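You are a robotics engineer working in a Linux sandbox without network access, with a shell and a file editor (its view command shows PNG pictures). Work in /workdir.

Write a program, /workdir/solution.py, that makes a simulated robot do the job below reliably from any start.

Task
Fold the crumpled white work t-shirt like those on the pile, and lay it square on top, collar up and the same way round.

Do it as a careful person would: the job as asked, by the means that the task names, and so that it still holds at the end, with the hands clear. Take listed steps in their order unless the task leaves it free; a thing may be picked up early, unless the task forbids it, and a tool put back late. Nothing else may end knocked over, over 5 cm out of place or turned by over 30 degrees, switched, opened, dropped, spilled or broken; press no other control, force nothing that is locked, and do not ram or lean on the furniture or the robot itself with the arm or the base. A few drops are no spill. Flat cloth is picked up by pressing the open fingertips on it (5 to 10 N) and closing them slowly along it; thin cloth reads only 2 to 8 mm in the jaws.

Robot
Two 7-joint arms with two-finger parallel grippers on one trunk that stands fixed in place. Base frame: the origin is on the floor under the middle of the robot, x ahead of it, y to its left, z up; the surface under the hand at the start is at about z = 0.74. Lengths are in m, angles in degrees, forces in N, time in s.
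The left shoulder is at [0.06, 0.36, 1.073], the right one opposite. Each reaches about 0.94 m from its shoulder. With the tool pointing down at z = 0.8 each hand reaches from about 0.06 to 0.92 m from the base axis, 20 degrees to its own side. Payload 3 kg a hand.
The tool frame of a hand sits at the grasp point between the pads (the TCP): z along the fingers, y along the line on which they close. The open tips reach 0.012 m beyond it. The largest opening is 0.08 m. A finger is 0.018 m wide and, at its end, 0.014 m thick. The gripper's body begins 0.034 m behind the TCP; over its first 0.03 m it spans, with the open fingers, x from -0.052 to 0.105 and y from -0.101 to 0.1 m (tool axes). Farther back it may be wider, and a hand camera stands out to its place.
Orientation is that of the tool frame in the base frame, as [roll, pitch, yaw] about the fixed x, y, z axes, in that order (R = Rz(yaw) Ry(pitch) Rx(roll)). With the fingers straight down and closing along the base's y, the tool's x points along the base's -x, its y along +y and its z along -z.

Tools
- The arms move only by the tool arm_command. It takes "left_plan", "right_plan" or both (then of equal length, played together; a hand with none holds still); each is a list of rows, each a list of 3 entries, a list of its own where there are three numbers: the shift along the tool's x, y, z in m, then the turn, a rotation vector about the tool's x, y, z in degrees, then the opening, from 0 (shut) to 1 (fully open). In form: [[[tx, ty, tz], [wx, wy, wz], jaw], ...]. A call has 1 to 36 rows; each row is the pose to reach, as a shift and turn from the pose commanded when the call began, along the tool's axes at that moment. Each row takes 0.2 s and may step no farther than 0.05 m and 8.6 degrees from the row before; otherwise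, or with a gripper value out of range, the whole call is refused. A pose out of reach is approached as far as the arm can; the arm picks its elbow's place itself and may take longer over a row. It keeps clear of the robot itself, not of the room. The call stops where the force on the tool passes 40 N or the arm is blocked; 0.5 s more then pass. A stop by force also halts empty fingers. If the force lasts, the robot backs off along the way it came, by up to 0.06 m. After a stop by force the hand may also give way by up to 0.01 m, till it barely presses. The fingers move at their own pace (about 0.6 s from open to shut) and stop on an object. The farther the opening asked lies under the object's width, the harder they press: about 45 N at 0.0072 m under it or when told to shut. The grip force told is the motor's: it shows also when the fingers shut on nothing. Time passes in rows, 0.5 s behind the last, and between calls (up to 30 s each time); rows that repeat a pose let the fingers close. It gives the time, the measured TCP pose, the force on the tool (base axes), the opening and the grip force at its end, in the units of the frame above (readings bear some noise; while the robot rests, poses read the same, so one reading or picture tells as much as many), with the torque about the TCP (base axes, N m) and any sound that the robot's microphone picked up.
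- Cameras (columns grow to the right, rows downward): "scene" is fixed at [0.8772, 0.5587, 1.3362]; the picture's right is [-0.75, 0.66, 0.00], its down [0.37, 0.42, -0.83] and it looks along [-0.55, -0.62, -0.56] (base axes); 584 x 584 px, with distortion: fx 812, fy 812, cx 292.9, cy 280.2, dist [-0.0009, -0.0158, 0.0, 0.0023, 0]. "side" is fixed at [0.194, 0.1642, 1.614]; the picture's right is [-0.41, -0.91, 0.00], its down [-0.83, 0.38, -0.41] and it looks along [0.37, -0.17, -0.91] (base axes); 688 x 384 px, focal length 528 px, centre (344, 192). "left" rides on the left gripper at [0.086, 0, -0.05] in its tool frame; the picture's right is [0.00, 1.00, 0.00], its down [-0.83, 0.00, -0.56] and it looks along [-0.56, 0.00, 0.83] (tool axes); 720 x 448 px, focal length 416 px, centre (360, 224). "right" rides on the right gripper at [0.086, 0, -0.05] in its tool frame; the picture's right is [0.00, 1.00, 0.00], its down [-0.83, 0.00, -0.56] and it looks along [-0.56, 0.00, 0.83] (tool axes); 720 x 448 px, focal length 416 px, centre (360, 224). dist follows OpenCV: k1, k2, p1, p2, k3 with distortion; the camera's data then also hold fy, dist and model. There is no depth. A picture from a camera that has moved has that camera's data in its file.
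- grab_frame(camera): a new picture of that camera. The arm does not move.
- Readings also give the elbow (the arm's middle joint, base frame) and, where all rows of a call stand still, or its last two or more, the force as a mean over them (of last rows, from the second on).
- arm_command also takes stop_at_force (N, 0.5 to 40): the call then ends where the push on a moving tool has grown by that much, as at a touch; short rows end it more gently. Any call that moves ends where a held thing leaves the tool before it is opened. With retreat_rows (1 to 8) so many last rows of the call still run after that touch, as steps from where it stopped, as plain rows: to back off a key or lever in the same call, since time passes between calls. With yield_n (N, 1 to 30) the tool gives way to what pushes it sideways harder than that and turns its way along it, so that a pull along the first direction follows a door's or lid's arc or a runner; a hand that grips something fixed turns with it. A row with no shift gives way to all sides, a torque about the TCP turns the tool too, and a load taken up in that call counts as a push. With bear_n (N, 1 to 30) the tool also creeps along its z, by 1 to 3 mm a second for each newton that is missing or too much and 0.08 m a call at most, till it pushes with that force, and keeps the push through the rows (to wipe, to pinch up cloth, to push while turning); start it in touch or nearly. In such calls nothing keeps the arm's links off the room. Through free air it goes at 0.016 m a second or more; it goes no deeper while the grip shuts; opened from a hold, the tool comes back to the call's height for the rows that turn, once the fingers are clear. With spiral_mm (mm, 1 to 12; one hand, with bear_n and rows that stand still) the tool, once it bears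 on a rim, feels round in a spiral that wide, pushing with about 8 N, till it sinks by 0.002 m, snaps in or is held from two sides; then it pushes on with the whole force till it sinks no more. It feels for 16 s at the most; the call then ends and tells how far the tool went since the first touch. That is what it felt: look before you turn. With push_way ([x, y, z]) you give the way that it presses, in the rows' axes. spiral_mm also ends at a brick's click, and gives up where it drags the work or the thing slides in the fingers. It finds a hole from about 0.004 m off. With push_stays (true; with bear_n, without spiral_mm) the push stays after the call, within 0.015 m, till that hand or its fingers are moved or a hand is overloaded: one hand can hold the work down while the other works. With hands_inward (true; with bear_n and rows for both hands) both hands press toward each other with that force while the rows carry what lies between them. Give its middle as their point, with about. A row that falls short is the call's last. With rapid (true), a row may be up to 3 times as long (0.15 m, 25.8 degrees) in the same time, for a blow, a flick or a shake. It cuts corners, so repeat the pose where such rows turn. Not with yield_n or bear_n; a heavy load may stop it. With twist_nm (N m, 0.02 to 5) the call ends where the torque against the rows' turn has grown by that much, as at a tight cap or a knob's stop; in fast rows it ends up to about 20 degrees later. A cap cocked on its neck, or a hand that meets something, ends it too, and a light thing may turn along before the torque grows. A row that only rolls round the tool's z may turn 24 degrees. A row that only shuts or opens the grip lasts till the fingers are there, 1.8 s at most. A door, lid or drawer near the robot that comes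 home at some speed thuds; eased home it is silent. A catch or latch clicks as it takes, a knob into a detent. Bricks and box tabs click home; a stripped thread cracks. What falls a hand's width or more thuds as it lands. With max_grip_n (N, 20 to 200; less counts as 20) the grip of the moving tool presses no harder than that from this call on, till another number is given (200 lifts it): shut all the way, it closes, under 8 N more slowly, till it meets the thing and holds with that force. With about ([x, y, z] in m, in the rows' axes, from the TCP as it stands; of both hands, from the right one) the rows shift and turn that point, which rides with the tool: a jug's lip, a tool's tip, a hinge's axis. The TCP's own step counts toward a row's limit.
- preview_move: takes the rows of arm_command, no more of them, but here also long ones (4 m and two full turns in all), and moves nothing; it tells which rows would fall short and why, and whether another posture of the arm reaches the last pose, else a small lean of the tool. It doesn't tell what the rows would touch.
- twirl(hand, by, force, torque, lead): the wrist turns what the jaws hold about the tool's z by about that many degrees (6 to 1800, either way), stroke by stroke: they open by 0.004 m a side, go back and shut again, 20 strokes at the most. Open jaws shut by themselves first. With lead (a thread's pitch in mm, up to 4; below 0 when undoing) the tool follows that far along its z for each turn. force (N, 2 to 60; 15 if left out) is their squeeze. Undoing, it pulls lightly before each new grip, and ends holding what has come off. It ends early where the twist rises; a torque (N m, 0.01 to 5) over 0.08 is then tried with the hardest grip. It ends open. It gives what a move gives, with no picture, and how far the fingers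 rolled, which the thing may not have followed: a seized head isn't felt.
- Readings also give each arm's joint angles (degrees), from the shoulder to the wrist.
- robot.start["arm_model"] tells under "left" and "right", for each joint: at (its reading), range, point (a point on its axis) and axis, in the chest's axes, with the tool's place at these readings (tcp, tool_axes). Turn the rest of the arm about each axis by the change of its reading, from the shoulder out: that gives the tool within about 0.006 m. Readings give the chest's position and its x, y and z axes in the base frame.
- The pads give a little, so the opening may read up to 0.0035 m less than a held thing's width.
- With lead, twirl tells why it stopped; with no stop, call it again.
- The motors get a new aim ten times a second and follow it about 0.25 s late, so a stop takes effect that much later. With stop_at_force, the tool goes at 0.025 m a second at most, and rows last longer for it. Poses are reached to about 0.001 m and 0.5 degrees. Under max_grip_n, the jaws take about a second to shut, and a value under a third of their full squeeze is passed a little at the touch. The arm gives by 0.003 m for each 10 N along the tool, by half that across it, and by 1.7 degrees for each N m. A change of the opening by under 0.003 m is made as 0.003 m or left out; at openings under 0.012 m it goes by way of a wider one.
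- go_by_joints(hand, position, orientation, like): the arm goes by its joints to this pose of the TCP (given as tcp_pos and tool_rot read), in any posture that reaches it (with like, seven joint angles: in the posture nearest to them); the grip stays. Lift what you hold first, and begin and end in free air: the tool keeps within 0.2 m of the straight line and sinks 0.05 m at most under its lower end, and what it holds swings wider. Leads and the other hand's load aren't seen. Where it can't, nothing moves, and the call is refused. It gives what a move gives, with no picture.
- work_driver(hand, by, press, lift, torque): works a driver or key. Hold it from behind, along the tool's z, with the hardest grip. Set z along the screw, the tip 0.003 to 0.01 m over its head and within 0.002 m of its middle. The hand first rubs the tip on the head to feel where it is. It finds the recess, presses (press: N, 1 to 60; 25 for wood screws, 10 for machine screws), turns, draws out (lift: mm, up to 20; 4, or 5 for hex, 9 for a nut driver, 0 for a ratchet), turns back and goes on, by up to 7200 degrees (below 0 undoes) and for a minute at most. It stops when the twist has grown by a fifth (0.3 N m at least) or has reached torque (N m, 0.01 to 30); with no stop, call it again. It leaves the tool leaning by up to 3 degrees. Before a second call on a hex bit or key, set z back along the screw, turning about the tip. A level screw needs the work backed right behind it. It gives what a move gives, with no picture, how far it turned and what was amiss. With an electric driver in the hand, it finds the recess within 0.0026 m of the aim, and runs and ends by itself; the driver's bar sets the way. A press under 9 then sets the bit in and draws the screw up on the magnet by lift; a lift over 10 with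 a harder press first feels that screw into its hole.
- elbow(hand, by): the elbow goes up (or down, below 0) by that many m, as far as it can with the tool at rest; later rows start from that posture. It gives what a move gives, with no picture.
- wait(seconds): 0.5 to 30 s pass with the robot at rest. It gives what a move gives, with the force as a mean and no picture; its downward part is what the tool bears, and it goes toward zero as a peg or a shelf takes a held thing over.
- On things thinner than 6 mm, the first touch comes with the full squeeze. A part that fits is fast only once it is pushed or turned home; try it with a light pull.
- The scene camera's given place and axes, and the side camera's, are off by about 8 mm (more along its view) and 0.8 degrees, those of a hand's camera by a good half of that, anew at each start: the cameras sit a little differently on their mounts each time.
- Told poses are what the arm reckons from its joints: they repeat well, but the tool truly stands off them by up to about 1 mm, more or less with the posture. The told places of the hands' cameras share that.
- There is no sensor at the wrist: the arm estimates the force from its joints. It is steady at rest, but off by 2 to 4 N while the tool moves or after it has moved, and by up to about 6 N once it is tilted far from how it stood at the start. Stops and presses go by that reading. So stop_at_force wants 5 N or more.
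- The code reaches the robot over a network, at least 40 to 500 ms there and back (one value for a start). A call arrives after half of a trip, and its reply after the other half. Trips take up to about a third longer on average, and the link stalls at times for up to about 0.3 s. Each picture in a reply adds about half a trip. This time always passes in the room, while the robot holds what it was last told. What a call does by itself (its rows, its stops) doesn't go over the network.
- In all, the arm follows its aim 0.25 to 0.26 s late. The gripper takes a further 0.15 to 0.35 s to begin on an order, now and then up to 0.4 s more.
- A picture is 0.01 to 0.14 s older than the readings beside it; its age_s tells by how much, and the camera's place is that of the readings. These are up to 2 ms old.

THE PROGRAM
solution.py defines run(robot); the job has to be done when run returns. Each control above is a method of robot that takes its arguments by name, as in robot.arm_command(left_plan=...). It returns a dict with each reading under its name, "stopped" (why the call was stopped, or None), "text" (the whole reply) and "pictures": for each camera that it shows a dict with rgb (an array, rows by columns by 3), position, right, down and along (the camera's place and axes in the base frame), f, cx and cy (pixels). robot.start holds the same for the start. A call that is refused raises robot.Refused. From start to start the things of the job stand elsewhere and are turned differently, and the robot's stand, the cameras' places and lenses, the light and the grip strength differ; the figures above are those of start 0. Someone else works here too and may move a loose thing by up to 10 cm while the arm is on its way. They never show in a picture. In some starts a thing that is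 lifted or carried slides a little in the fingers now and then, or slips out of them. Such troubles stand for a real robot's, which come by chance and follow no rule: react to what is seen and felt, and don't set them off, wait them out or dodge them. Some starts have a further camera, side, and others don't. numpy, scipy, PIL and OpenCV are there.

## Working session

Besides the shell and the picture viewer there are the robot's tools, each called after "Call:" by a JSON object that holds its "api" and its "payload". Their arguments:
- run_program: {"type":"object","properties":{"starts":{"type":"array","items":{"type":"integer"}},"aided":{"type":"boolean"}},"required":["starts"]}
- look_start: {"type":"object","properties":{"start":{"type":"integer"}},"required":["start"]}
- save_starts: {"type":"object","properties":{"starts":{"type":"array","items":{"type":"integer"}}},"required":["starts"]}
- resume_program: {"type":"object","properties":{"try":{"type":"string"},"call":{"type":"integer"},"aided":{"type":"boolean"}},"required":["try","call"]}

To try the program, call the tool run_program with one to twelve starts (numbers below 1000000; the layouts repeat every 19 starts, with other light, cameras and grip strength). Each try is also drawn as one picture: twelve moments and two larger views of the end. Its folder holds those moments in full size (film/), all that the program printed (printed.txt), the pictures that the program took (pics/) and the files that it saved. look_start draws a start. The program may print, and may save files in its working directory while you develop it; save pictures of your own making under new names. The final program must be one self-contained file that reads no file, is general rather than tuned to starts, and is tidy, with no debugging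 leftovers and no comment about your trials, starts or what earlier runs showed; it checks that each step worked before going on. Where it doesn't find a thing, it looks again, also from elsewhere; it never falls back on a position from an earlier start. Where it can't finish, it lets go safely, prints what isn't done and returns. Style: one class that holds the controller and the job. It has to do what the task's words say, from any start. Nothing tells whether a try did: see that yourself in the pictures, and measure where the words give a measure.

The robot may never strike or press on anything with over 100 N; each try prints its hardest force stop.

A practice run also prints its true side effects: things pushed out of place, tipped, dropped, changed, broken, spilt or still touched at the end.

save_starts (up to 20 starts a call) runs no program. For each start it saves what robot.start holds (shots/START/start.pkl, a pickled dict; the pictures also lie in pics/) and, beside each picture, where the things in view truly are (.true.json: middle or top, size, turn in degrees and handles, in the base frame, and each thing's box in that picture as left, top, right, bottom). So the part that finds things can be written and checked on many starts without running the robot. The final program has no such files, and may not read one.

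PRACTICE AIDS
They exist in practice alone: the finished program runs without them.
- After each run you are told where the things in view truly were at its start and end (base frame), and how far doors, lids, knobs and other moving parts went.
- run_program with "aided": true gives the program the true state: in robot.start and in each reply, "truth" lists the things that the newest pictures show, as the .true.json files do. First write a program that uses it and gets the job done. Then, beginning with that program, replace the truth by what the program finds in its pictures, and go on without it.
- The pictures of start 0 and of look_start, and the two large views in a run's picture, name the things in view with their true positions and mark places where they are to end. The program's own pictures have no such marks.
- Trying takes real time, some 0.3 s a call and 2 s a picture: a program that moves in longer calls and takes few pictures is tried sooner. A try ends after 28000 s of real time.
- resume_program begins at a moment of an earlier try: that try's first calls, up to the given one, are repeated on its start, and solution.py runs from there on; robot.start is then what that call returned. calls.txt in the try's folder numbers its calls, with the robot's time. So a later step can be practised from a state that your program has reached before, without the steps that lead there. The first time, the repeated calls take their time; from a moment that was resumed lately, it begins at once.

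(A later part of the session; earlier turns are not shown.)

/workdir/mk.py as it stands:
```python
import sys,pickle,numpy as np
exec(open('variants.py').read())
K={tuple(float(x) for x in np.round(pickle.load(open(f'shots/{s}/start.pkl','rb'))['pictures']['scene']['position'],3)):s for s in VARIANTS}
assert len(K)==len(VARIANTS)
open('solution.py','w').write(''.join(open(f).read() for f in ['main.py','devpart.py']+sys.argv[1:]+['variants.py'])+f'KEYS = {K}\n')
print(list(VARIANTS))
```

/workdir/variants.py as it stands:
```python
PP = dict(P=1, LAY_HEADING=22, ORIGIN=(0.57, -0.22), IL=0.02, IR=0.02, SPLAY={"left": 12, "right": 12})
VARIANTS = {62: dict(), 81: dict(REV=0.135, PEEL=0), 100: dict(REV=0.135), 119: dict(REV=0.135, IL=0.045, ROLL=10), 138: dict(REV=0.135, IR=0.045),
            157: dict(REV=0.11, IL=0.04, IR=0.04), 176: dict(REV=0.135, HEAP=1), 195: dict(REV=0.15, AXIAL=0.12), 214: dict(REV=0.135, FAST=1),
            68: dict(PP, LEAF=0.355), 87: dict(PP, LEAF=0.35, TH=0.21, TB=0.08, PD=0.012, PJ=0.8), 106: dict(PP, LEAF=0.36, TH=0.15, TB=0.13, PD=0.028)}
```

View /workdir/v/o.jpg

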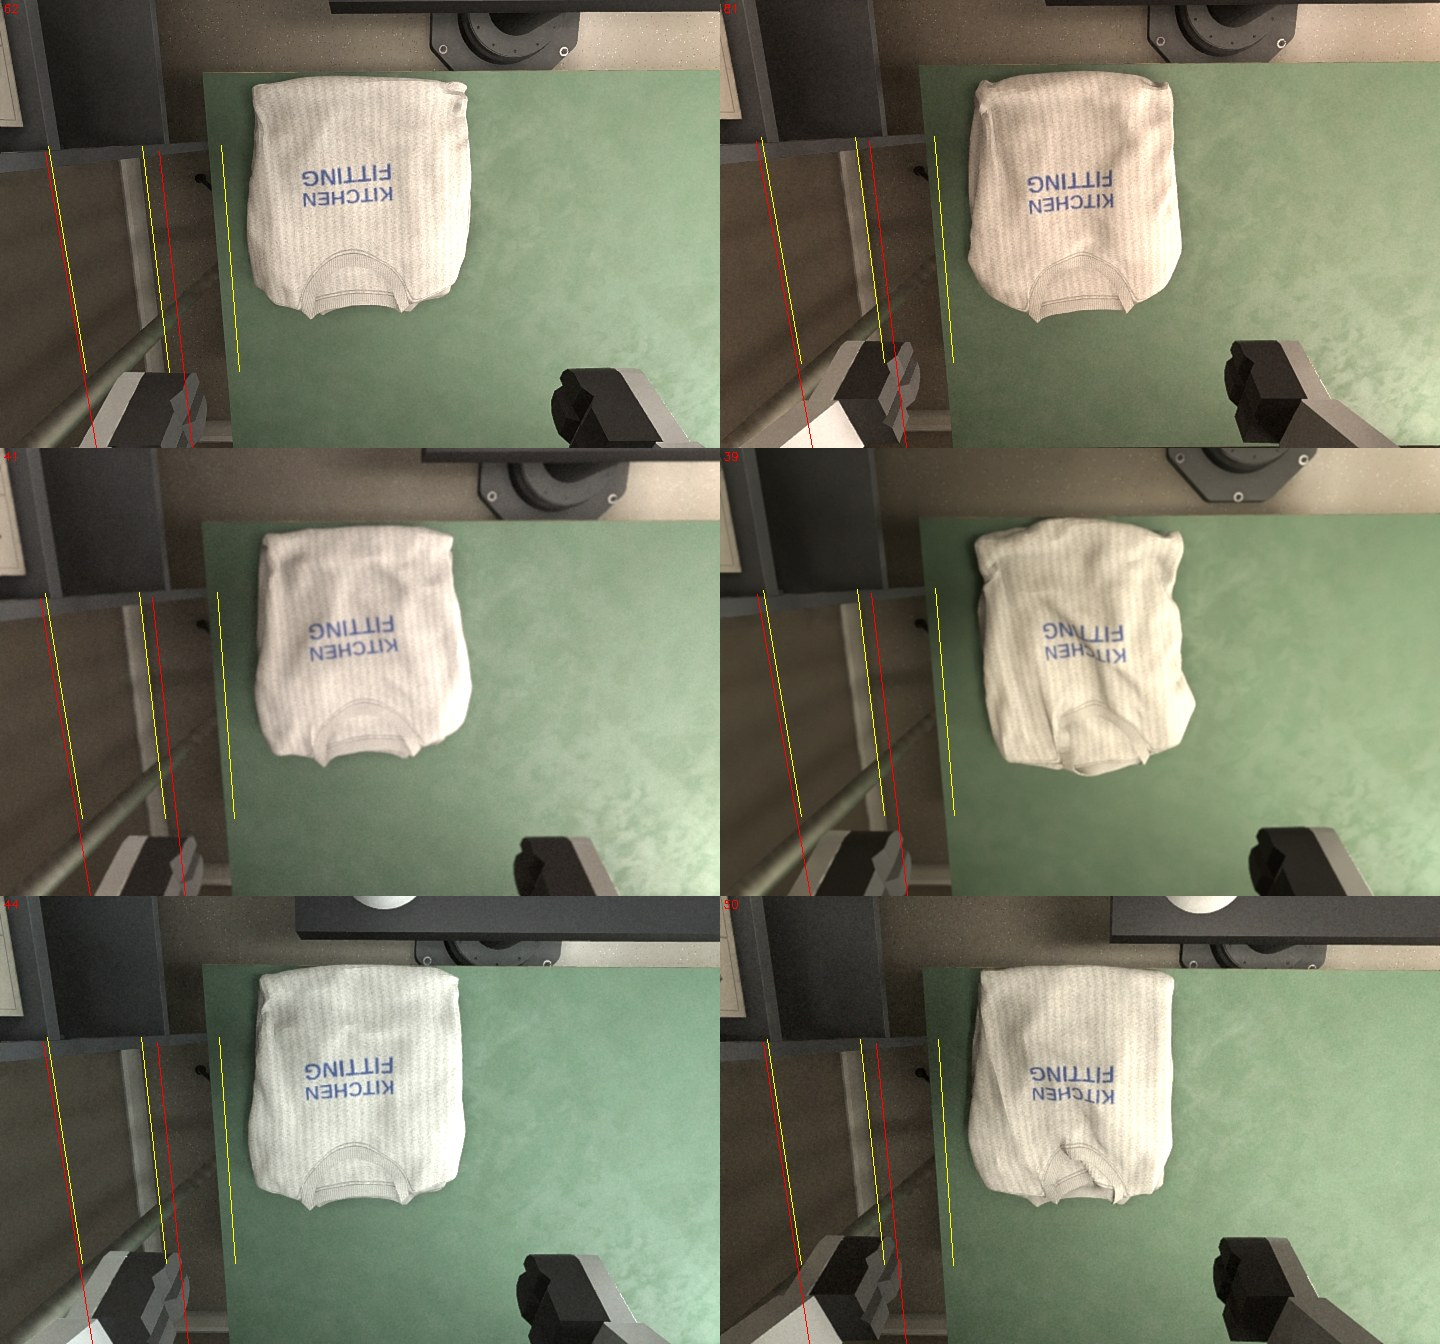

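```bash
cd /workdir; ls; wc -l main.py devpart.py exp014.py variants.py mk.py; cat main.py
```

```text
__pycache__
base.py
cal.py
cal2.py
cal3.py
cal4.py
cal5.py
cal6.py
dev
devpart.py
dry.py
exp.py
exp007.py
exp008.py
exp009.py
exp012.py
exp014.py
fin.py
free.py
gap.py
gs.py
ids.py
kin.py
lay.py
log.txt
main.py
mk.py
mock.py
mock2.py
mockx.py
pics
runs
shots
solution.py
start0
tools.py
tper.py
tr.py
v
variants.py
vis.py
vo.py
vp.py
  569 main.py
   42 devpart.py
  122 exp014.py
    4 variants.py
    6 mk.py
  743 total
"""Fold a crumpled t-shirt and lay it on the pile of folded ones.

The shirt is lifted by one shoulder and the hem, shaken out and laid down in a Z, which turns both sides under.
The strip that this gives is pinched across its middle, lifted so that it folds in two, and laid on the pile, collar first.
"""
from types import SimpleNamespace

import cv2
import numpy as np
from scipy.optimize import least_squares
from scipy.spatial.transform import Rotation as Rot

HANDS = ("left", "right")
SHOULDER = {"left": np.array([0.06, 0.36, 1.073]), "right": np.array([0.06, -0.36, 1.073])}
DOWN = Rot.from_matrix(np.diag([-1.0, 1.0, -1.0]))
TABLE = 0.74
KEEP = np.nan

CELL = 0.002
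GRID = np.stack(np.meshgrid(np.arange(0.1, 1.2, CELL), np.arange(-1.0, 1.0, CELL), indexing="ij"), -1)


# Poses. A pose is x, y, z, yaw, lean of the fingertips toward x, lean toward y, jaw; KEEP leaves an entry as it is.

def unit(degrees):
    return np.array([np.cos(np.radians(degrees)), np.sin(np.radians(degrees))])


def heading_of(vector):
    return np.degrees(np.arctan2(vector[1], vector[0]))


def rotation(pose):
    return Rot.from_rotvec([pose[5], -pose[4], 0], degrees=True) * Rot.from_euler("z", pose[3], degrees=True) * DOWN


def stretch(hand, pose):
    """The distance from shoulder to wrist that a pose asks of the arm."""
    z = rotation(pose).apply([0, 0, 1])
    d = pose[:3] - 0.207 * z - SHOULDER[hand]
    along = d @ z
    return np.hypot(along, np.sqrt(max(d @ d - along ** 2, 0)) - 0.088)


def pose_at(hand, xy, height, yaw, jaw=KEEP, lean=(0, 0), most=70):
    """A pose over the table; the fingers lean further, up to `most`, where the arm needs that to get there."""
    pose = np.array([*xy, TABLE + height, yaw, *lean, jaw], float)
    out = (pose[:3] - SHOULDER[hand])[:2]
    if out[0] < 0.35 and abs(out[1]) > 0.5:
        out[0] = 0
    out *= (1 if stretch(hand, pose) > 0.5 else -1) / np.linalg.norm(out)
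    for _ in range(90):
        if 0.24 < stretch(hand, pose) < 0.705 or np.linalg.norm(pose[4:6] + out) > most:
            break
        pose[4:6] += out
    return pose


def jaw_at(jaw):
    return np.array([KEEP] * 6 + [jaw])


def within(hand, xy, radius):
    """The point nearest to xy that is no farther than radius from the hand's shoulder, seen from above."""
    d = xy - SHOULDER[hand][:2]
    return SHOULDER[hand][:2] + d * min(1, radius / np.linalg.norm(d))


# Pictures. They are mapped onto a grid that lies on the table, whose top is green.

def remounted(picture, offset):
    """The picture with its camera shifted and turned by offset, in the camera's own axes."""
    axes = np.array([picture["right"], picture["down"], picture["along"]], float).T
    right, down, along = (axes @ Rot.from_rotvec(offset[3:]).as_matrix()).T
    return {**picture, "position": picture["position"] + axes @ offset[:3], "right": right, "down": down, "along": along}


def to_pixels(picture, xy, height):
    d = np.concatenate([xy, np.full_like(xy[..., :1], TABLE + height)], -1) - picture["position"]
    scale = picture["f"] / np.maximum(d @ picture["along"], 1e-3)
    return np.stack([picture["cx"] + scale * (d @ picture["right"]), picture["cy"] + scale * (d @ picture["down"])], -1)


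def to_table(picture, pixels):
    """Where the pixels' rays meet the table, and how far they run sideways for each metre of height."""
    plane = (pixels - [picture["cx"], picture["cy"]]) / picture["f"]
    ray = plane @ [picture["right"], picture["down"]] + picture["along"]
    slope = ray[:, :2] / ray[:, 2:]
    return picture["position"][:2] + slope * (TABLE - picture["position"][2]), slope


def kernel(size):
    return cv2.getStructuringElement(cv2.MORPH_ELLIPSE, (int(size / CELL) | 1,) * 2)


def shaped(mask, operation, size):
    return cv2.morphologyEx(mask.astype(np.uint8), operation, kernel(size)) > 0


def top_view(picture, height):
    """The picture as seen from above at this height, with the cells it shows and those that show the table."""
    rgb = picture["rgb"].astype(np.float32)
    soft = cv2.GaussianBlur(rgb, (0, 0), 1.0)
    green = (soft[..., 1] - 0.75 * soft[..., 0] - 0.25 * soft[..., 2]) / (soft.mean(-1) + 8)
    sample, cut = green[:330:4, ::4], 0.075
    for _ in range(4):
        low, high = sample[sample < cut], sample[sample >= cut]
        if min(low.size, high.size) > 300:
            cut = np.clip((np.median(low) + np.median(high)) / 2, 0.03, 0.12)
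    pixels = to_pixels(picture, GRID, height).astype(np.float32)
    u, v = pixels[..., 0], pixels[..., 1]
    clear_of_fingers = (v < 328) | ((u > 275) & (u < 470))
    seen = (u > 2) & (u < rgb.shape[1] - 3) & (v > 2) & (v < rgb.shape[0] - 3) & clear_of_fingers
    greenness = cv2.remap(green, u, v, cv2.INTER_LINEAR)
    return SimpleNamespace(rgb=cv2.remap(rgb, u, v, cv2.INTER_LINEAR), seen=seen, greenness=greenness, green=seen & (greenness > cut))


def hull_of(mask):
    hull = np.zeros(mask.shape, np.uint8)
    if mask.any():
        cv2.fillConvexPoly(hull, cv2.convexHull(cv2.findNonZero(mask.astype(np.uint8))), 1)
    return hull > 0


def blobs_of(mask, least_area):
    count, labels, stats, _ = cv2.connectedComponentsWithStats(mask.astype(np.uint8), connectivity=4)
    order = sorted(range(1, count), key=lambda k: -stats[k, cv2.CC_STAT_AREA])
    return [labels == k for k in order if stats[k, cv2.CC_STAT_AREA] * CELL ** 2 > least_area]


def shared_points(first, second, patch=10, search=16):
    """Pixels of the same spots in two pictures, and whether each spot lies on the bare table."""
    a, b = top_view(first, 0), top_view(second, 0)
    grey_a, grey_b = (np.log(view.rgb.mean(-1) + 8) for view in (a, b))
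    grey_a, grey_b = (cv2.GaussianBlur(g, (0, 0), 0.9) - cv2.GaussianBlur(g, (0, 0), 5) for g in (grey_a, grey_b))
    table = hull_of(shaped(a.green & b.green, cv2.MORPH_OPEN, 0.018))
    usable = np.zeros(table.shape, np.uint8)
    r = patch + search
    usable[r:-r, r:-r] = shaped(table & a.seen & b.seen, cv2.MORPH_ERODE, 3.4 * patch * CELL)[r:-r, r:-r]
    corners = cv2.goodFeaturesToTrack(grey_a, 600, 0.0005, 9, mask=usable, blockSize=7)
    rows = []
    for j, i in ([] if corners is None else corners[:, 0].astype(int)):
        around = np.s_[i - patch:i + patch + 1, j - patch:j + patch + 1]
        score = cv2.matchTemplate(grey_b[i - r:i + r + 1, j - r:j + r + 1], grey_a[around], cv2.TM_CCOEFF_NORMED)
        p, q = np.unravel_index(score.argmax(), score.shape)
        if score[p, q] > 0.6 and 0 < min(p, q) and max(p, q) < 2 * search:
            before, after = score[[p - 1, p], [q, q - 1]], score[[p + 1, p], [q, q + 1]]
            shift = np.array([p, q]) - search + (before - after) / (2 * (before + after) - 4 * score[p, q] - 1e-9)
            rows.append([*to_pixels(first, GRID[i, j], 0), *to_pixels(second, GRID[i, j] + CELL * shift, 0), a.green[around].all()])
    return np.array(rows, float).reshape(-1, 5)


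def mount_offset(pictures):
    """How the camera truly sits on the hand: the offset at which its successive pictures agree."""
    pairs = [(a, b, shared_points(a, b)) for a, b in zip(pictures, pictures[1:])]
    spread = np.array([0.004] * 3 + [0.008] * 3)

    def misfit(offset, tolerance):
        errors = []
        for a, b, points in pairs:
            (p, s), (q, t) = to_table(remounted(a, offset), points[:, :2]), to_table(remounted(b, offset), points[:, 2:4])
            cloth = 1 - points[:, 4]
            parallax = np.linalg.norm(s - t, axis=1) + 1e-9
            way = (s - t) / parallax[:, None]
            gap = p - q + (s - t) * 0.012 * cloth[:, None]
            errors += [(gap * way).sum(1) / np.hypot(0.001, 0.02 * parallax * cloth),
                       (gap[:, 0] * way[:, 1] - gap[:, 1] * way[:, 0]) / 0.001]
        errors = np.concatenate(errors) / tolerance
        return np.r_[0.3 * tolerance * np.sign(errors) * np.sqrt(np.log1p(errors ** 2)), offset / spread]

    offset = np.zeros(6)
    for tolerance in (8, 3, 1.5, 1):
        offset = least_squares(misfit, offset, x_scale=spread, args=(tolerance,)).x
    return offset


def in_axes(points, heading, origin=0):
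    """The points' coordinates along the heading and to its left."""
    return (points - origin) @ unit(heading), (points - origin) @ unit(heading + 90)


def box_of(mask):
    """The smallest rectangle round a mask, with its heading along the long side."""
    centre, (length, width), angle = cv2.minAreaRect(GRID[mask].astype(np.float32))
    if length < width:
        length, width, angle = width, length, angle + 90
    return SimpleNamespace(centre=np.array(centre), heading=(angle + 90) % 180 - 90, length=length, width=width,
                           fill=mask.sum() * CELL ** 2 / (length * width))


def box_mask(box, margin):
    along, across = in_axes(GRID, box.heading, box.centre)
    return (abs(along) < box.length / 2 + margin) & (abs(across) < box.width / 2 + margin)


def sections(along, across, stations):
    """The right and left edge of a shape at each station along it."""
    cuts = [across[abs(along - station) < 1.5 * CELL] for station in stations]
    return np.array([(cut.min(), cut.max()) if cut.size else (np.nan, np.nan) for cut in cuts]).T


def measure_folded(mask):
    """Middle, size and heading (toward the collar) of a folded shirt; the collar end is the one that isn't full."""
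    points, heading = GRID[mask], box_of(mask).heading
    along, across = in_axes(points, heading)
    if (along > along.max() - 0.025).sum() > (along < along.min() + 0.025).sum():
        heading, along, across = heading + 180, -along, -across
    stations = np.linspace(along.min() + 0.04, along.max() - 0.07, 20)
    heading += np.degrees(np.arctan(np.polyfit(stations, sections(along, across, stations).mean(0), 1)[0]))
    along, across = in_axes(points, heading)
    right, left = np.median(sections(along, across, np.linspace(along.min() + 0.04, along.max() - 0.07, 20)), axis=1)
    centre = unit(heading) * (along.min() + along.max()) / 2 + unit(heading + 90) * (right + left) / 2
    return SimpleNamespace(centre=centre, heading=heading, length=np.ptp(along), width=left - right)


def measure_crumpled(mask):
    """Landmarks of a crumpled shirt: its heading from hem to collar, the hem's right corner, and its near and far outline."""
    rim = GRID[mask & ~shaped(mask, cv2.MORPH_ERODE, 0.006)]
    heading = max(range(-60, 61), key=lambda h: np.exp(-(rim @ unit(h) - (rim @ unit(h)).min()) / 0.01).sum())
    along, across = in_axes(GRID[mask], heading)
    stations = np.arange(across.min(), across.max(), CELL)
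    near, far = sections(across, along, stations)
    corner = across[np.argmin(along + across)]
    peaks = far - cv2.GaussianBlur(far[:, None], (1, 0), 1e-3, sigmaY=0.025 / CELL)[:, 0]
    beside_neck = (stations > stations[0] + 0.19) & (stations < stations[0] + 0.30)
    collar = stations[np.argmax(np.where(beside_neck, peaks, -1))]

    def point(edge, station, inward):
        return unit(heading) * (np.interp(station, stations, edge) + inward) + unit(heading + 90) * station

    return SimpleNamespace(mask=mask, heading=heading,
                           hem=lambda offset, inward: point(near, corner + offset, inward),
                           shoulder=lambda offset, inward: point(far, collar - offset, -inward))


class Unfinished(Exception):
    """A step of the job did not work."""


class ShirtFolder:
    PINCH_FORCE = 7
    PINCH_REACH = 0.845
    HEM_GRIP = 0.129
    SHOULDER_GRIP = 0.048
    SHOULDER_DEPTH = 0.012
    WIPE = 0
    LAY_HEADING = 12
    LAY_SHOULDER, LAY_HEM = 0.012, -0.045
    LAY_LOW, LAY_LEAN = 0.11, 12
    LEAF = 0.365
    INSET = 0.045
    SPLAY = {"left": 12, "right": 12}
    TAUT = 0.003
    OVERHANG = 0.031
    DRAG = 0.0
    SIDE = 0.008

    def __init__(self, robot):
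        self.robot = robot
        self.state = robot.start
        self.offset = np.zeros(6)
        self.table = np.zeros(GRID.shape[:2], bool)
        self.pile = None
        self.aim = {}
        for hand in HANDS:
            self.aim[hand] = np.array([0, 0, 0, 0, 0, 0, min(1.0, self.state[hand + "_grip_width"] / 0.08)])
            self.read_pose(hand)

    # Controller

    def read_pose(self, hand):
        """Bring the pose that rows are counted from in line with the readings."""
        aim = self.aim[hand]
        aim[:3] = self.state[hand + "_tcp_pos"]
        measured = Rot.from_euler("xyz", self.state[hand + "_tool_rot"], degrees=True)
        if np.degrees((measured.inv() * rotation(aim)).magnitude()) > 1.5:
            z = measured.apply([0, 0, 1])
            aim[4:6] = z[:2] / max(np.hypot(*z[:2]), 1e-9) * np.degrees(np.arccos(np.clip(-z[2], -1, 1)))
            aim[3] -= (rotation(aim).inv() * measured).as_rotvec(degrees=True)[2]

    def move(self, *legs, step=0.04, turn=8.0, **options):
        """Go through the legs, each a dict of poses by hand or a number of rows to rest. Tells whether the hands arrived."""
        hands = [hand for hand in HANDS if any(isinstance(leg, dict) and hand in leg for leg in legs)]
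        rows = [np.array([self.aim[hand] for hand in hands])]
        for leg in legs:
            start = rows[-1]
            if isinstance(leg, int):
                rows += [start] * leg
                continue
            change = np.nan_to_num(np.array([leg.get(hand, jaw_at(KEEP)) for hand in hands]) - start)
            need = np.maximum(np.linalg.norm(change[:, :3], axis=1) / step,
                              (abs(change[:, 3]) + np.linalg.norm(change[:, 4:6], axis=1)) / turn)
            count = max(1, int(np.ceil(need.max() - 1e-6)))
            rows += [start + change * k / count for k in range(1, count + 1)]
        for first in range(1, len(rows), 36):
            part = np.array(rows[first:first + 36])
            plans = {}
            for k, hand in enumerate(hands):
                back = rotation(self.aim[hand]).inv()
                plans[hand + "_plan"] = [[back.apply(row[:3] - self.aim[hand][:3]).tolist(),
                                          (back * rotation(row)).as_rotvec(degrees=True).tolist(),
                                          float(np.clip(row[6], 0, 1))] for row in part[:, k]]
            self.state = self.robot.arm_command(**plans, **options)
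            for k, hand in enumerate(hands):
                self.aim[hand] = part[-1, k].copy()
                self.read_pose(hand)
            missed = max(np.linalg.norm(self.aim[hand][:3] - part[-1, k, :3]) for k, hand in enumerate(hands))
            if self.state["stopped"] or (missed > 0.015 and "bear_n" not in options):
                return False
        return True

    def hurry(self, *legs):
        return self.move(*legs, step=0.12, turn=24, rapid=True)

    def raised(self, height, hands=HANDS):
        return {hand: np.r_[self.aim[hand][:2], self.aim[hand][2] + height, [KEEP] * 4] for hand in hands}

    def holding(self, hands=HANDS, least=0.0012):
        return all(self.state[hand + "_grip_width"] > least for hand in hands)

    def pinch(self, poses, cloth):
        """Press the open fingertips on the cloth and shut them. Tells False if the cloth has gone or the jaws are empty."""
        def above(height):
            return {hand: pose + [0, 0, height, 0, 0, 0, 0] for hand, pose in poses.items()}

        self.hurry(above(0.13))
        if self.has_moved(cloth, poses):
            return False
        if not self.move(above(0.06), poses, step=0.035):
            return False
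        shutting = [{hand: jaw_at(part * pose[6]) for hand, pose in poses.items()} for part in (1, 0.75, 0.5, 0.25, 0)]
        self.move(4, *shutting, 1, bear_n=self.PINCH_FORCE)
        return self.holding(poses)

    def let_go(self, hands=HANDS, away=None):
        """Open the fingers and lift them off, by the shifts in `away` if given."""
        clear = self.raised(0.09, hands)
        for hand in away or ():
            clear[hand][:2] += away[hand]
        self.move({hand: jaw_at(max(0.4, self.aim[hand][6])) for hand in hands}, clear, step=0.03)

    # Looking

    def picture(self, camera="right"):
        picture = self.robot.grab_frame(camera=camera)["pictures"][camera]
        return remounted(picture, self.offset * (camera == "right"))

    def look_at(self, xy, from_beyond=False):
        """A picture of this place with the right hand's camera, from the near side or from beyond it."""
        if from_beyond:
            place, height, yaw, turned = within("right", xy + [0.06, -0.04], 0.69), 0.42, 180, -1
        else:
            place, height, yaw, turned = within("right", xy - [0.05, 0], 0.5), 0.6, 0, 1
        ahead = xy - place + [0.06 * turned, 0]
        lean = np.degrees(np.arctan(ahead / (height + 0.07))) * [1, 0.7] - [31 * turned, 0]
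        self.hurry({"right": pose_at("right", place, height, yaw, 1, lean), "left": pose_at("left", (0.5, 0.62), 0.45, -60, 1)})
        return self.picture()

    def things(self, pictures, height, without=None):
        """What lies on the table in these pictures, largest first, each with whether it is wholly in view."""
        views = [top_view(picture, height) for picture in pictures]
        green = np.any([view.green for view in views], axis=0)
        seen = np.any([view.seen for view in views], axis=0)
        for patch in blobs_of(shaped(green, cv2.MORPH_OPEN, 0.01), 0.01):
            self.table |= patch
        cloth = shaped(hull_of(self.table), cv2.MORPH_ERODE, 0.01) & seen & ~green
        if without is not None:
            cloth &= ~box_mask(without, 0.015)
        return [(blob, (shaped(blob, cv2.MORPH_DILATE, 0.01) & ~seen).sum() < 30)
                for blob in blobs_of(shaped(cloth, cv2.MORPH_OPEN, 0.006), 0.02)]

    def has_moved(self, mask, cameras):
        """Whether the table shows where this cloth was."""
        core = shaped(mask, cv2.MORPH_ERODE, 0.03)
        around = shaped(mask, cv2.MORPH_DILATE, 0.12) & ~shaped(mask, cv2.MORPH_DILATE, 0.03) & self.table
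        for camera in cameras:
            view = top_view(self.picture(camera), 0.005)
            inside, outside = view.greenness[core & view.seen], view.greenness[around & view.seen]
            if min(inside.size, outside.size) > 200:
                cut = 0.35 * np.percentile(inside, 30) + 0.65 * np.percentile(outside, 70)
                if shaped(core & view.seen & (view.greenness > cut), cv2.MORPH_OPEN, 0.008).sum() * CELL ** 2 > 0.0008:
                    return True
        return False

    def survey(self):
        """Look over the table, learn from the pictures how the camera sits, and find the pile and the shirt."""
        pictures = [self.look_at(np.array(place)) for place in ((0.48, -0.45), (0.53, 0.05))]
        found = self.things(pictures, 0.005)
        pictures.append(self.look_at(GRID[found[0][0]].mean(0) if found else np.array([0.57, 0.05]), from_beyond=True))
        self.offset = mount_offset(pictures)
        pictures = [remounted(picture, self.offset) for picture in pictures]
        self.find_pile(pictures[:2])
        return measure_crumpled(self.find_shirt(pictures))

    def find_pile(self, pictures):
        for place in ((0.5, -0.6), (0.6, -0.35), (0.55, 0.0), (0.55, 0.35), None):
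            boxes = [(box_of(blob), blob, whole) for blob, whole in self.things(pictures, 0.025)]
            boxes = [entry for entry in boxes if entry[0].fill > 0.85 and entry[0].length < 0.45]
            if boxes:
                box, blob, whole = max(boxes, key=lambda entry: entry[0].fill)
                if whole:
                    self.pile = measure_folded(blob)
                    return
                place = place and box.centre
            if place is not None:
                pictures = pictures + [self.look_at(np.array(place))]
        raise Unfinished("the pile of folded shirts was not found")

    def find_shirt(self, pictures):
        """The cells that the work shirt covers."""
        for place in ((0.57, 0.05), (0.57, 0.35), (0.57, -0.3), None):
            found = self.things(pictures, 0.005, without=self.pile)
            if found and found[0][1]:
                return found[0][0]
            if place is not None:
                pictures = pictures + [self.look_at(GRID[found[0][0]].mean(0) if found else np.array(place))]
        raise Unfinished("the work shirt was not found")

    def look_at_crumpled(self, shirt):
        middle = GRID[shirt.mask].mean(0)
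        return measure_crumpled(self.find_shirt([self.look_at(middle), self.look_at(middle, from_beyond=True)]))

    # The job

    def shoulder_pose(self, shirt, xy):
        pose = pose_at("right", xy, 0.02, shirt.heading + 180, 0.55, most=35)
        if np.linalg.norm(pose[4:6]) > 20:
            pose[3] = 180 + heading_of(pose[4:6])
        return pose

    def bring_into_reach(self, shirt):
        """Draw the shirt nearer by its sleeve until the right hand can pinch the shoulder."""
        def distance(offset):
            return np.linalg.norm(shirt.shoulder(offset, 0.02) - SHOULDER["right"][:2])

        for _ in range(3):
            excess = distance(self.SHOULDER_GRIP) - self.PINCH_REACH
            if excess < 0:
                return shirt
            offset = next((d for d in (0.13, 0.16, 0.19) if distance(d) < self.PINCH_REACH), 0.21)
            pose = self.shoulder_pose(shirt, shirt.shoulder(offset, 0.03))
            if self.pinch({"right": pose}, shirt.mask):
                end = pose[:2] + (0.05 + 1.5 * excess) * unit(shirt.heading - 130)
                self.move(self.raised(0.012, ["right"]), {"right": pose_at("right", end, 0.03, pose[3])}, step=0.02)
            self.let_go(["right"])
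            shirt = self.look_at_crumpled(shirt)
        raise Unfinished("the shirt's shoulder is out of reach")

    def smooth_hem(self, shirt):
        """Stroke the hem's right corner outward, so that the hem lies flat where it will be gripped."""
        start = shirt.hem(0.04, 0.035)
        poses = [pose_at("right", start + d * unit(shirt.heading - 90), h, shirt.heading + 180, 0, (-12, 0))
                 for d, h in ((0, 0.12), (0, 0.018), (self.WIPE, 0.018))]
        self.hurry({"right": poses[0]})
        self.move({"right": poses[1]}, step=0.035)
        self.move(5, {"right": poses[2]}, step=0.012, bear_n=5)
        self.move(self.raised(0.1, ["right"]))
        return self.look_at_crumpled(shirt)

    def grip_side(self, shirt):
        """Take the right shoulder in the right hand and the hem below it in the left."""
        for _ in range(4):
            shirt = self.bring_into_reach(shirt)
            poses = {"right": self.shoulder_pose(shirt, shirt.shoulder(self.SHOULDER_GRIP, self.SHOULDER_DEPTH)),
                     "left": pose_at("left", shirt.hem(self.HEM_GRIP, 0.017), 0.018, shirt.heading - 90, 0.55, most=29)}
            if self.pinch(poses, shirt.mask):
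                return
            self.let_go()
            shirt = self.look_at_crumpled(shirt)
        raise Unfinished("the shirt could not be gripped")

    def lay_in_z(self):
        """Lift the shirt by its fold line, shake it out and lay it away and back, so that both sides end underneath."""
        heading, top, width = self.LAY_HEADING, 0.55, 0.28
        away, along = unit(heading), unit(heading + 90)
        origin = np.array([0.55, max(-0.17, self.pile.centre[1] + 0.24)])

        def line(out, height, span, bulge=0, sag=0.015, lean=0):
            shoulder, hem = bulge * self.LAY_SHOULDER, bulge * self.LAY_HEM
            return {"right": pose_at("right", origin + (out + shoulder) * away, height + shoulder, heading + 90, lean=lean * away),
                    "left": pose_at("left", origin + span * along + (out + hem) * away, height + sag + hem, heading - 180,
                                    lean=lean * away)}

        self.move(self.raised(0.1), line(0.06, top, 0.56))
        self.move(line(0.06, top, 0.635), step=0.02, stop_at_force=8)
        span = np.linalg.norm((self.aim["left"] - self.aim["right"])[:2]) - 0.008
        self.move(*[line(out, top, span) for out in (0.06, 0.01, 0.11, 0.11, -0.02, -0.02, 0.01)], step=0.14, turn=20, rapid=True)
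        self.move(line(2 * width - top, top, span), 3)
        lean = self.LAY_LEAN
        self.move(line(width, width, span, 1), line(width, width - 0.005, span, 1), line(0.16, self.LAY_LOW, span, 0, 0.005, lean),
                  line(0.1, 0.05, span, 0, 0.005, lean), line(0, 0.028, span, 0, 0, lean), step=0.03)
        self.let_go()
        return origin + span / 2 * along + width / 2 * away

    def measure_strip(self, middle):
        """The strip's heading from collar to hem, and the middle and width of the line on which it is to fold."""
        mask = self.find_shirt([self.look_at(middle)])
        heading = box_of(mask).heading % 180
        for _ in range(2):
            along, across = in_axes(GRID[mask], heading)
            stations = along.min() + np.linspace(0.06, self.LEAF, 12)
            right, left = sections(along, across, stations)
            slope = np.polyfit(stations, (right + left) / 2, 1)[0]
            centre = unit(heading) * stations[-1] + unit(heading + 90) * (right[-1] + left[-1]) / 2
            heading += np.degrees(np.arctan(slope))
        return SimpleNamespace(mask=mask, heading=heading, centre=centre, width=left[-1] - right[-1], length=np.ptp(along))

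    def abreast(self, centre, heading, height, span, jaw=KEEP, most=70):
        """Both hands across a strip that runs along the heading, their wrists leaning apart."""
        out = unit(heading - 90)
        return {hand: pose_at(hand, centre + side * span / 2 * out, height, heading - 180 - 90 * side, jaw,
                              -side * self.SPLAY[hand] * out, max(most, self.SPLAY[hand])) for hand, side in zip(HANDS, (1, -1))}

    def over_pile(self, span, hanging, most_lean):
        """The hands when this length of the shirt still hangs. They tilt it toward the left arm as far as that arm needs."""
        pile = self.pile
        ahead, left, up = np.r_[unit(pile.heading), 0], np.r_[unit(pile.heading + 90), 0], np.array([0, 0, 1.0])
        free = min(hanging, self.LEAF + 0.005)
        foot = (np.r_[pile.centre, 0.06 + 0.012 * max(0, 1 - hanging / 0.03) + hanging - free] + self.SIDE * free / self.LEAF * left
                + (self.OVERHANG - pile.length / 2 + free * (1.02 + self.DRAG / self.LEAF) - min(0.03, 0.6 * hanging)) * ahead)
        for k in range(100):
            tilt = min(k, 30 * min(1, hanging / 0.12))
            cos, sin = unit(tilt)
            sideways = np.r_[unit(pile.heading + 90 + tilt), 0]
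            poses = {}
            for hand, side in zip(HANDS, (1, -1)):
                place = (foot + 0.004 * (k - tilt) * left + (free * sin + side * span / 2 * cos) * sideways
                         + (free * cos - side * span / 2 * sin) * up)
                tip = 15 * max(0, 1 - hanging / 0.3) if hand == "right" else np.clip((0.325 - place[0]) * 280, 0, 20)
                lean = -(side * self.SPLAY[hand] + tilt) * sideways[:2] - [tip, 0]
                poses[hand] = pose_at(hand, place[:2], place[2], pile.heading + tilt - 90 * side, KEEP, lean, most_lean)
            if stretch("left", poses["left"]) < 0.708:
                break
        return poses

    def grip_across(self, strip):
        """Pinch all layers of the strip near both edges, on the line where it is to fold."""
        for _ in range(4):
            span = strip.width - 2 * self.INSET
            if self.pinch(self.abreast(strip.centre, strip.heading, 0.024, span, 1.0, 25), strip.mask):
                return strip, span
            self.let_go()
            strip = self.measure_strip(strip.centre)
        raise Unfinished("the strip could not be gripped")

    def lay_on_pile(self, strip, span):
        top, span = 0.45, span + self.TAUT
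        self.move(*[self.abreast(strip.centre, strip.heading, height, span) for height in (0.08, top)], step=0.035)
        turning = [self.abreast(strip.centre + (np.array([0.6, -0.1]) - strip.centre) * part,
                                strip.heading + (self.pile.heading + 180 - strip.heading) * part, top, span)
                   for part in (0.25, 0.5, 0.75, 1)]
        self.move(*turning, self.over_pile(span, self.LEAF + 0.025, 60), 4, step=0.035)
        self.picture()
        self.move(*[self.over_pile(span, hanging, min(60, 46 + 200 * hanging)) for hanging in np.linspace(0.35, 0, 8)], step=0.03)
        self.let_go(away={"left": (0.02, 0.04), "right": (0.02, 0)})
        self.hurry({"left": pose_at("left", (0.45, -0.05), 0.3, -90), "right": pose_at("right", (0.45, self.pile.centre[1] - 0.05), 0.3, 60)})

    def do_job(self):
        shirt = self.survey()
        if self.WIPE:
            shirt = self.smooth_hem(shirt)
        self.grip_side(shirt)
        strip = self.measure_strip(self.lay_in_z())
        self.lay_on_pile(*self.grip_across(strip))
        self.look_at(self.pile.centre)


def run(robot):
    ShirtFolder(robot).do_job()
```

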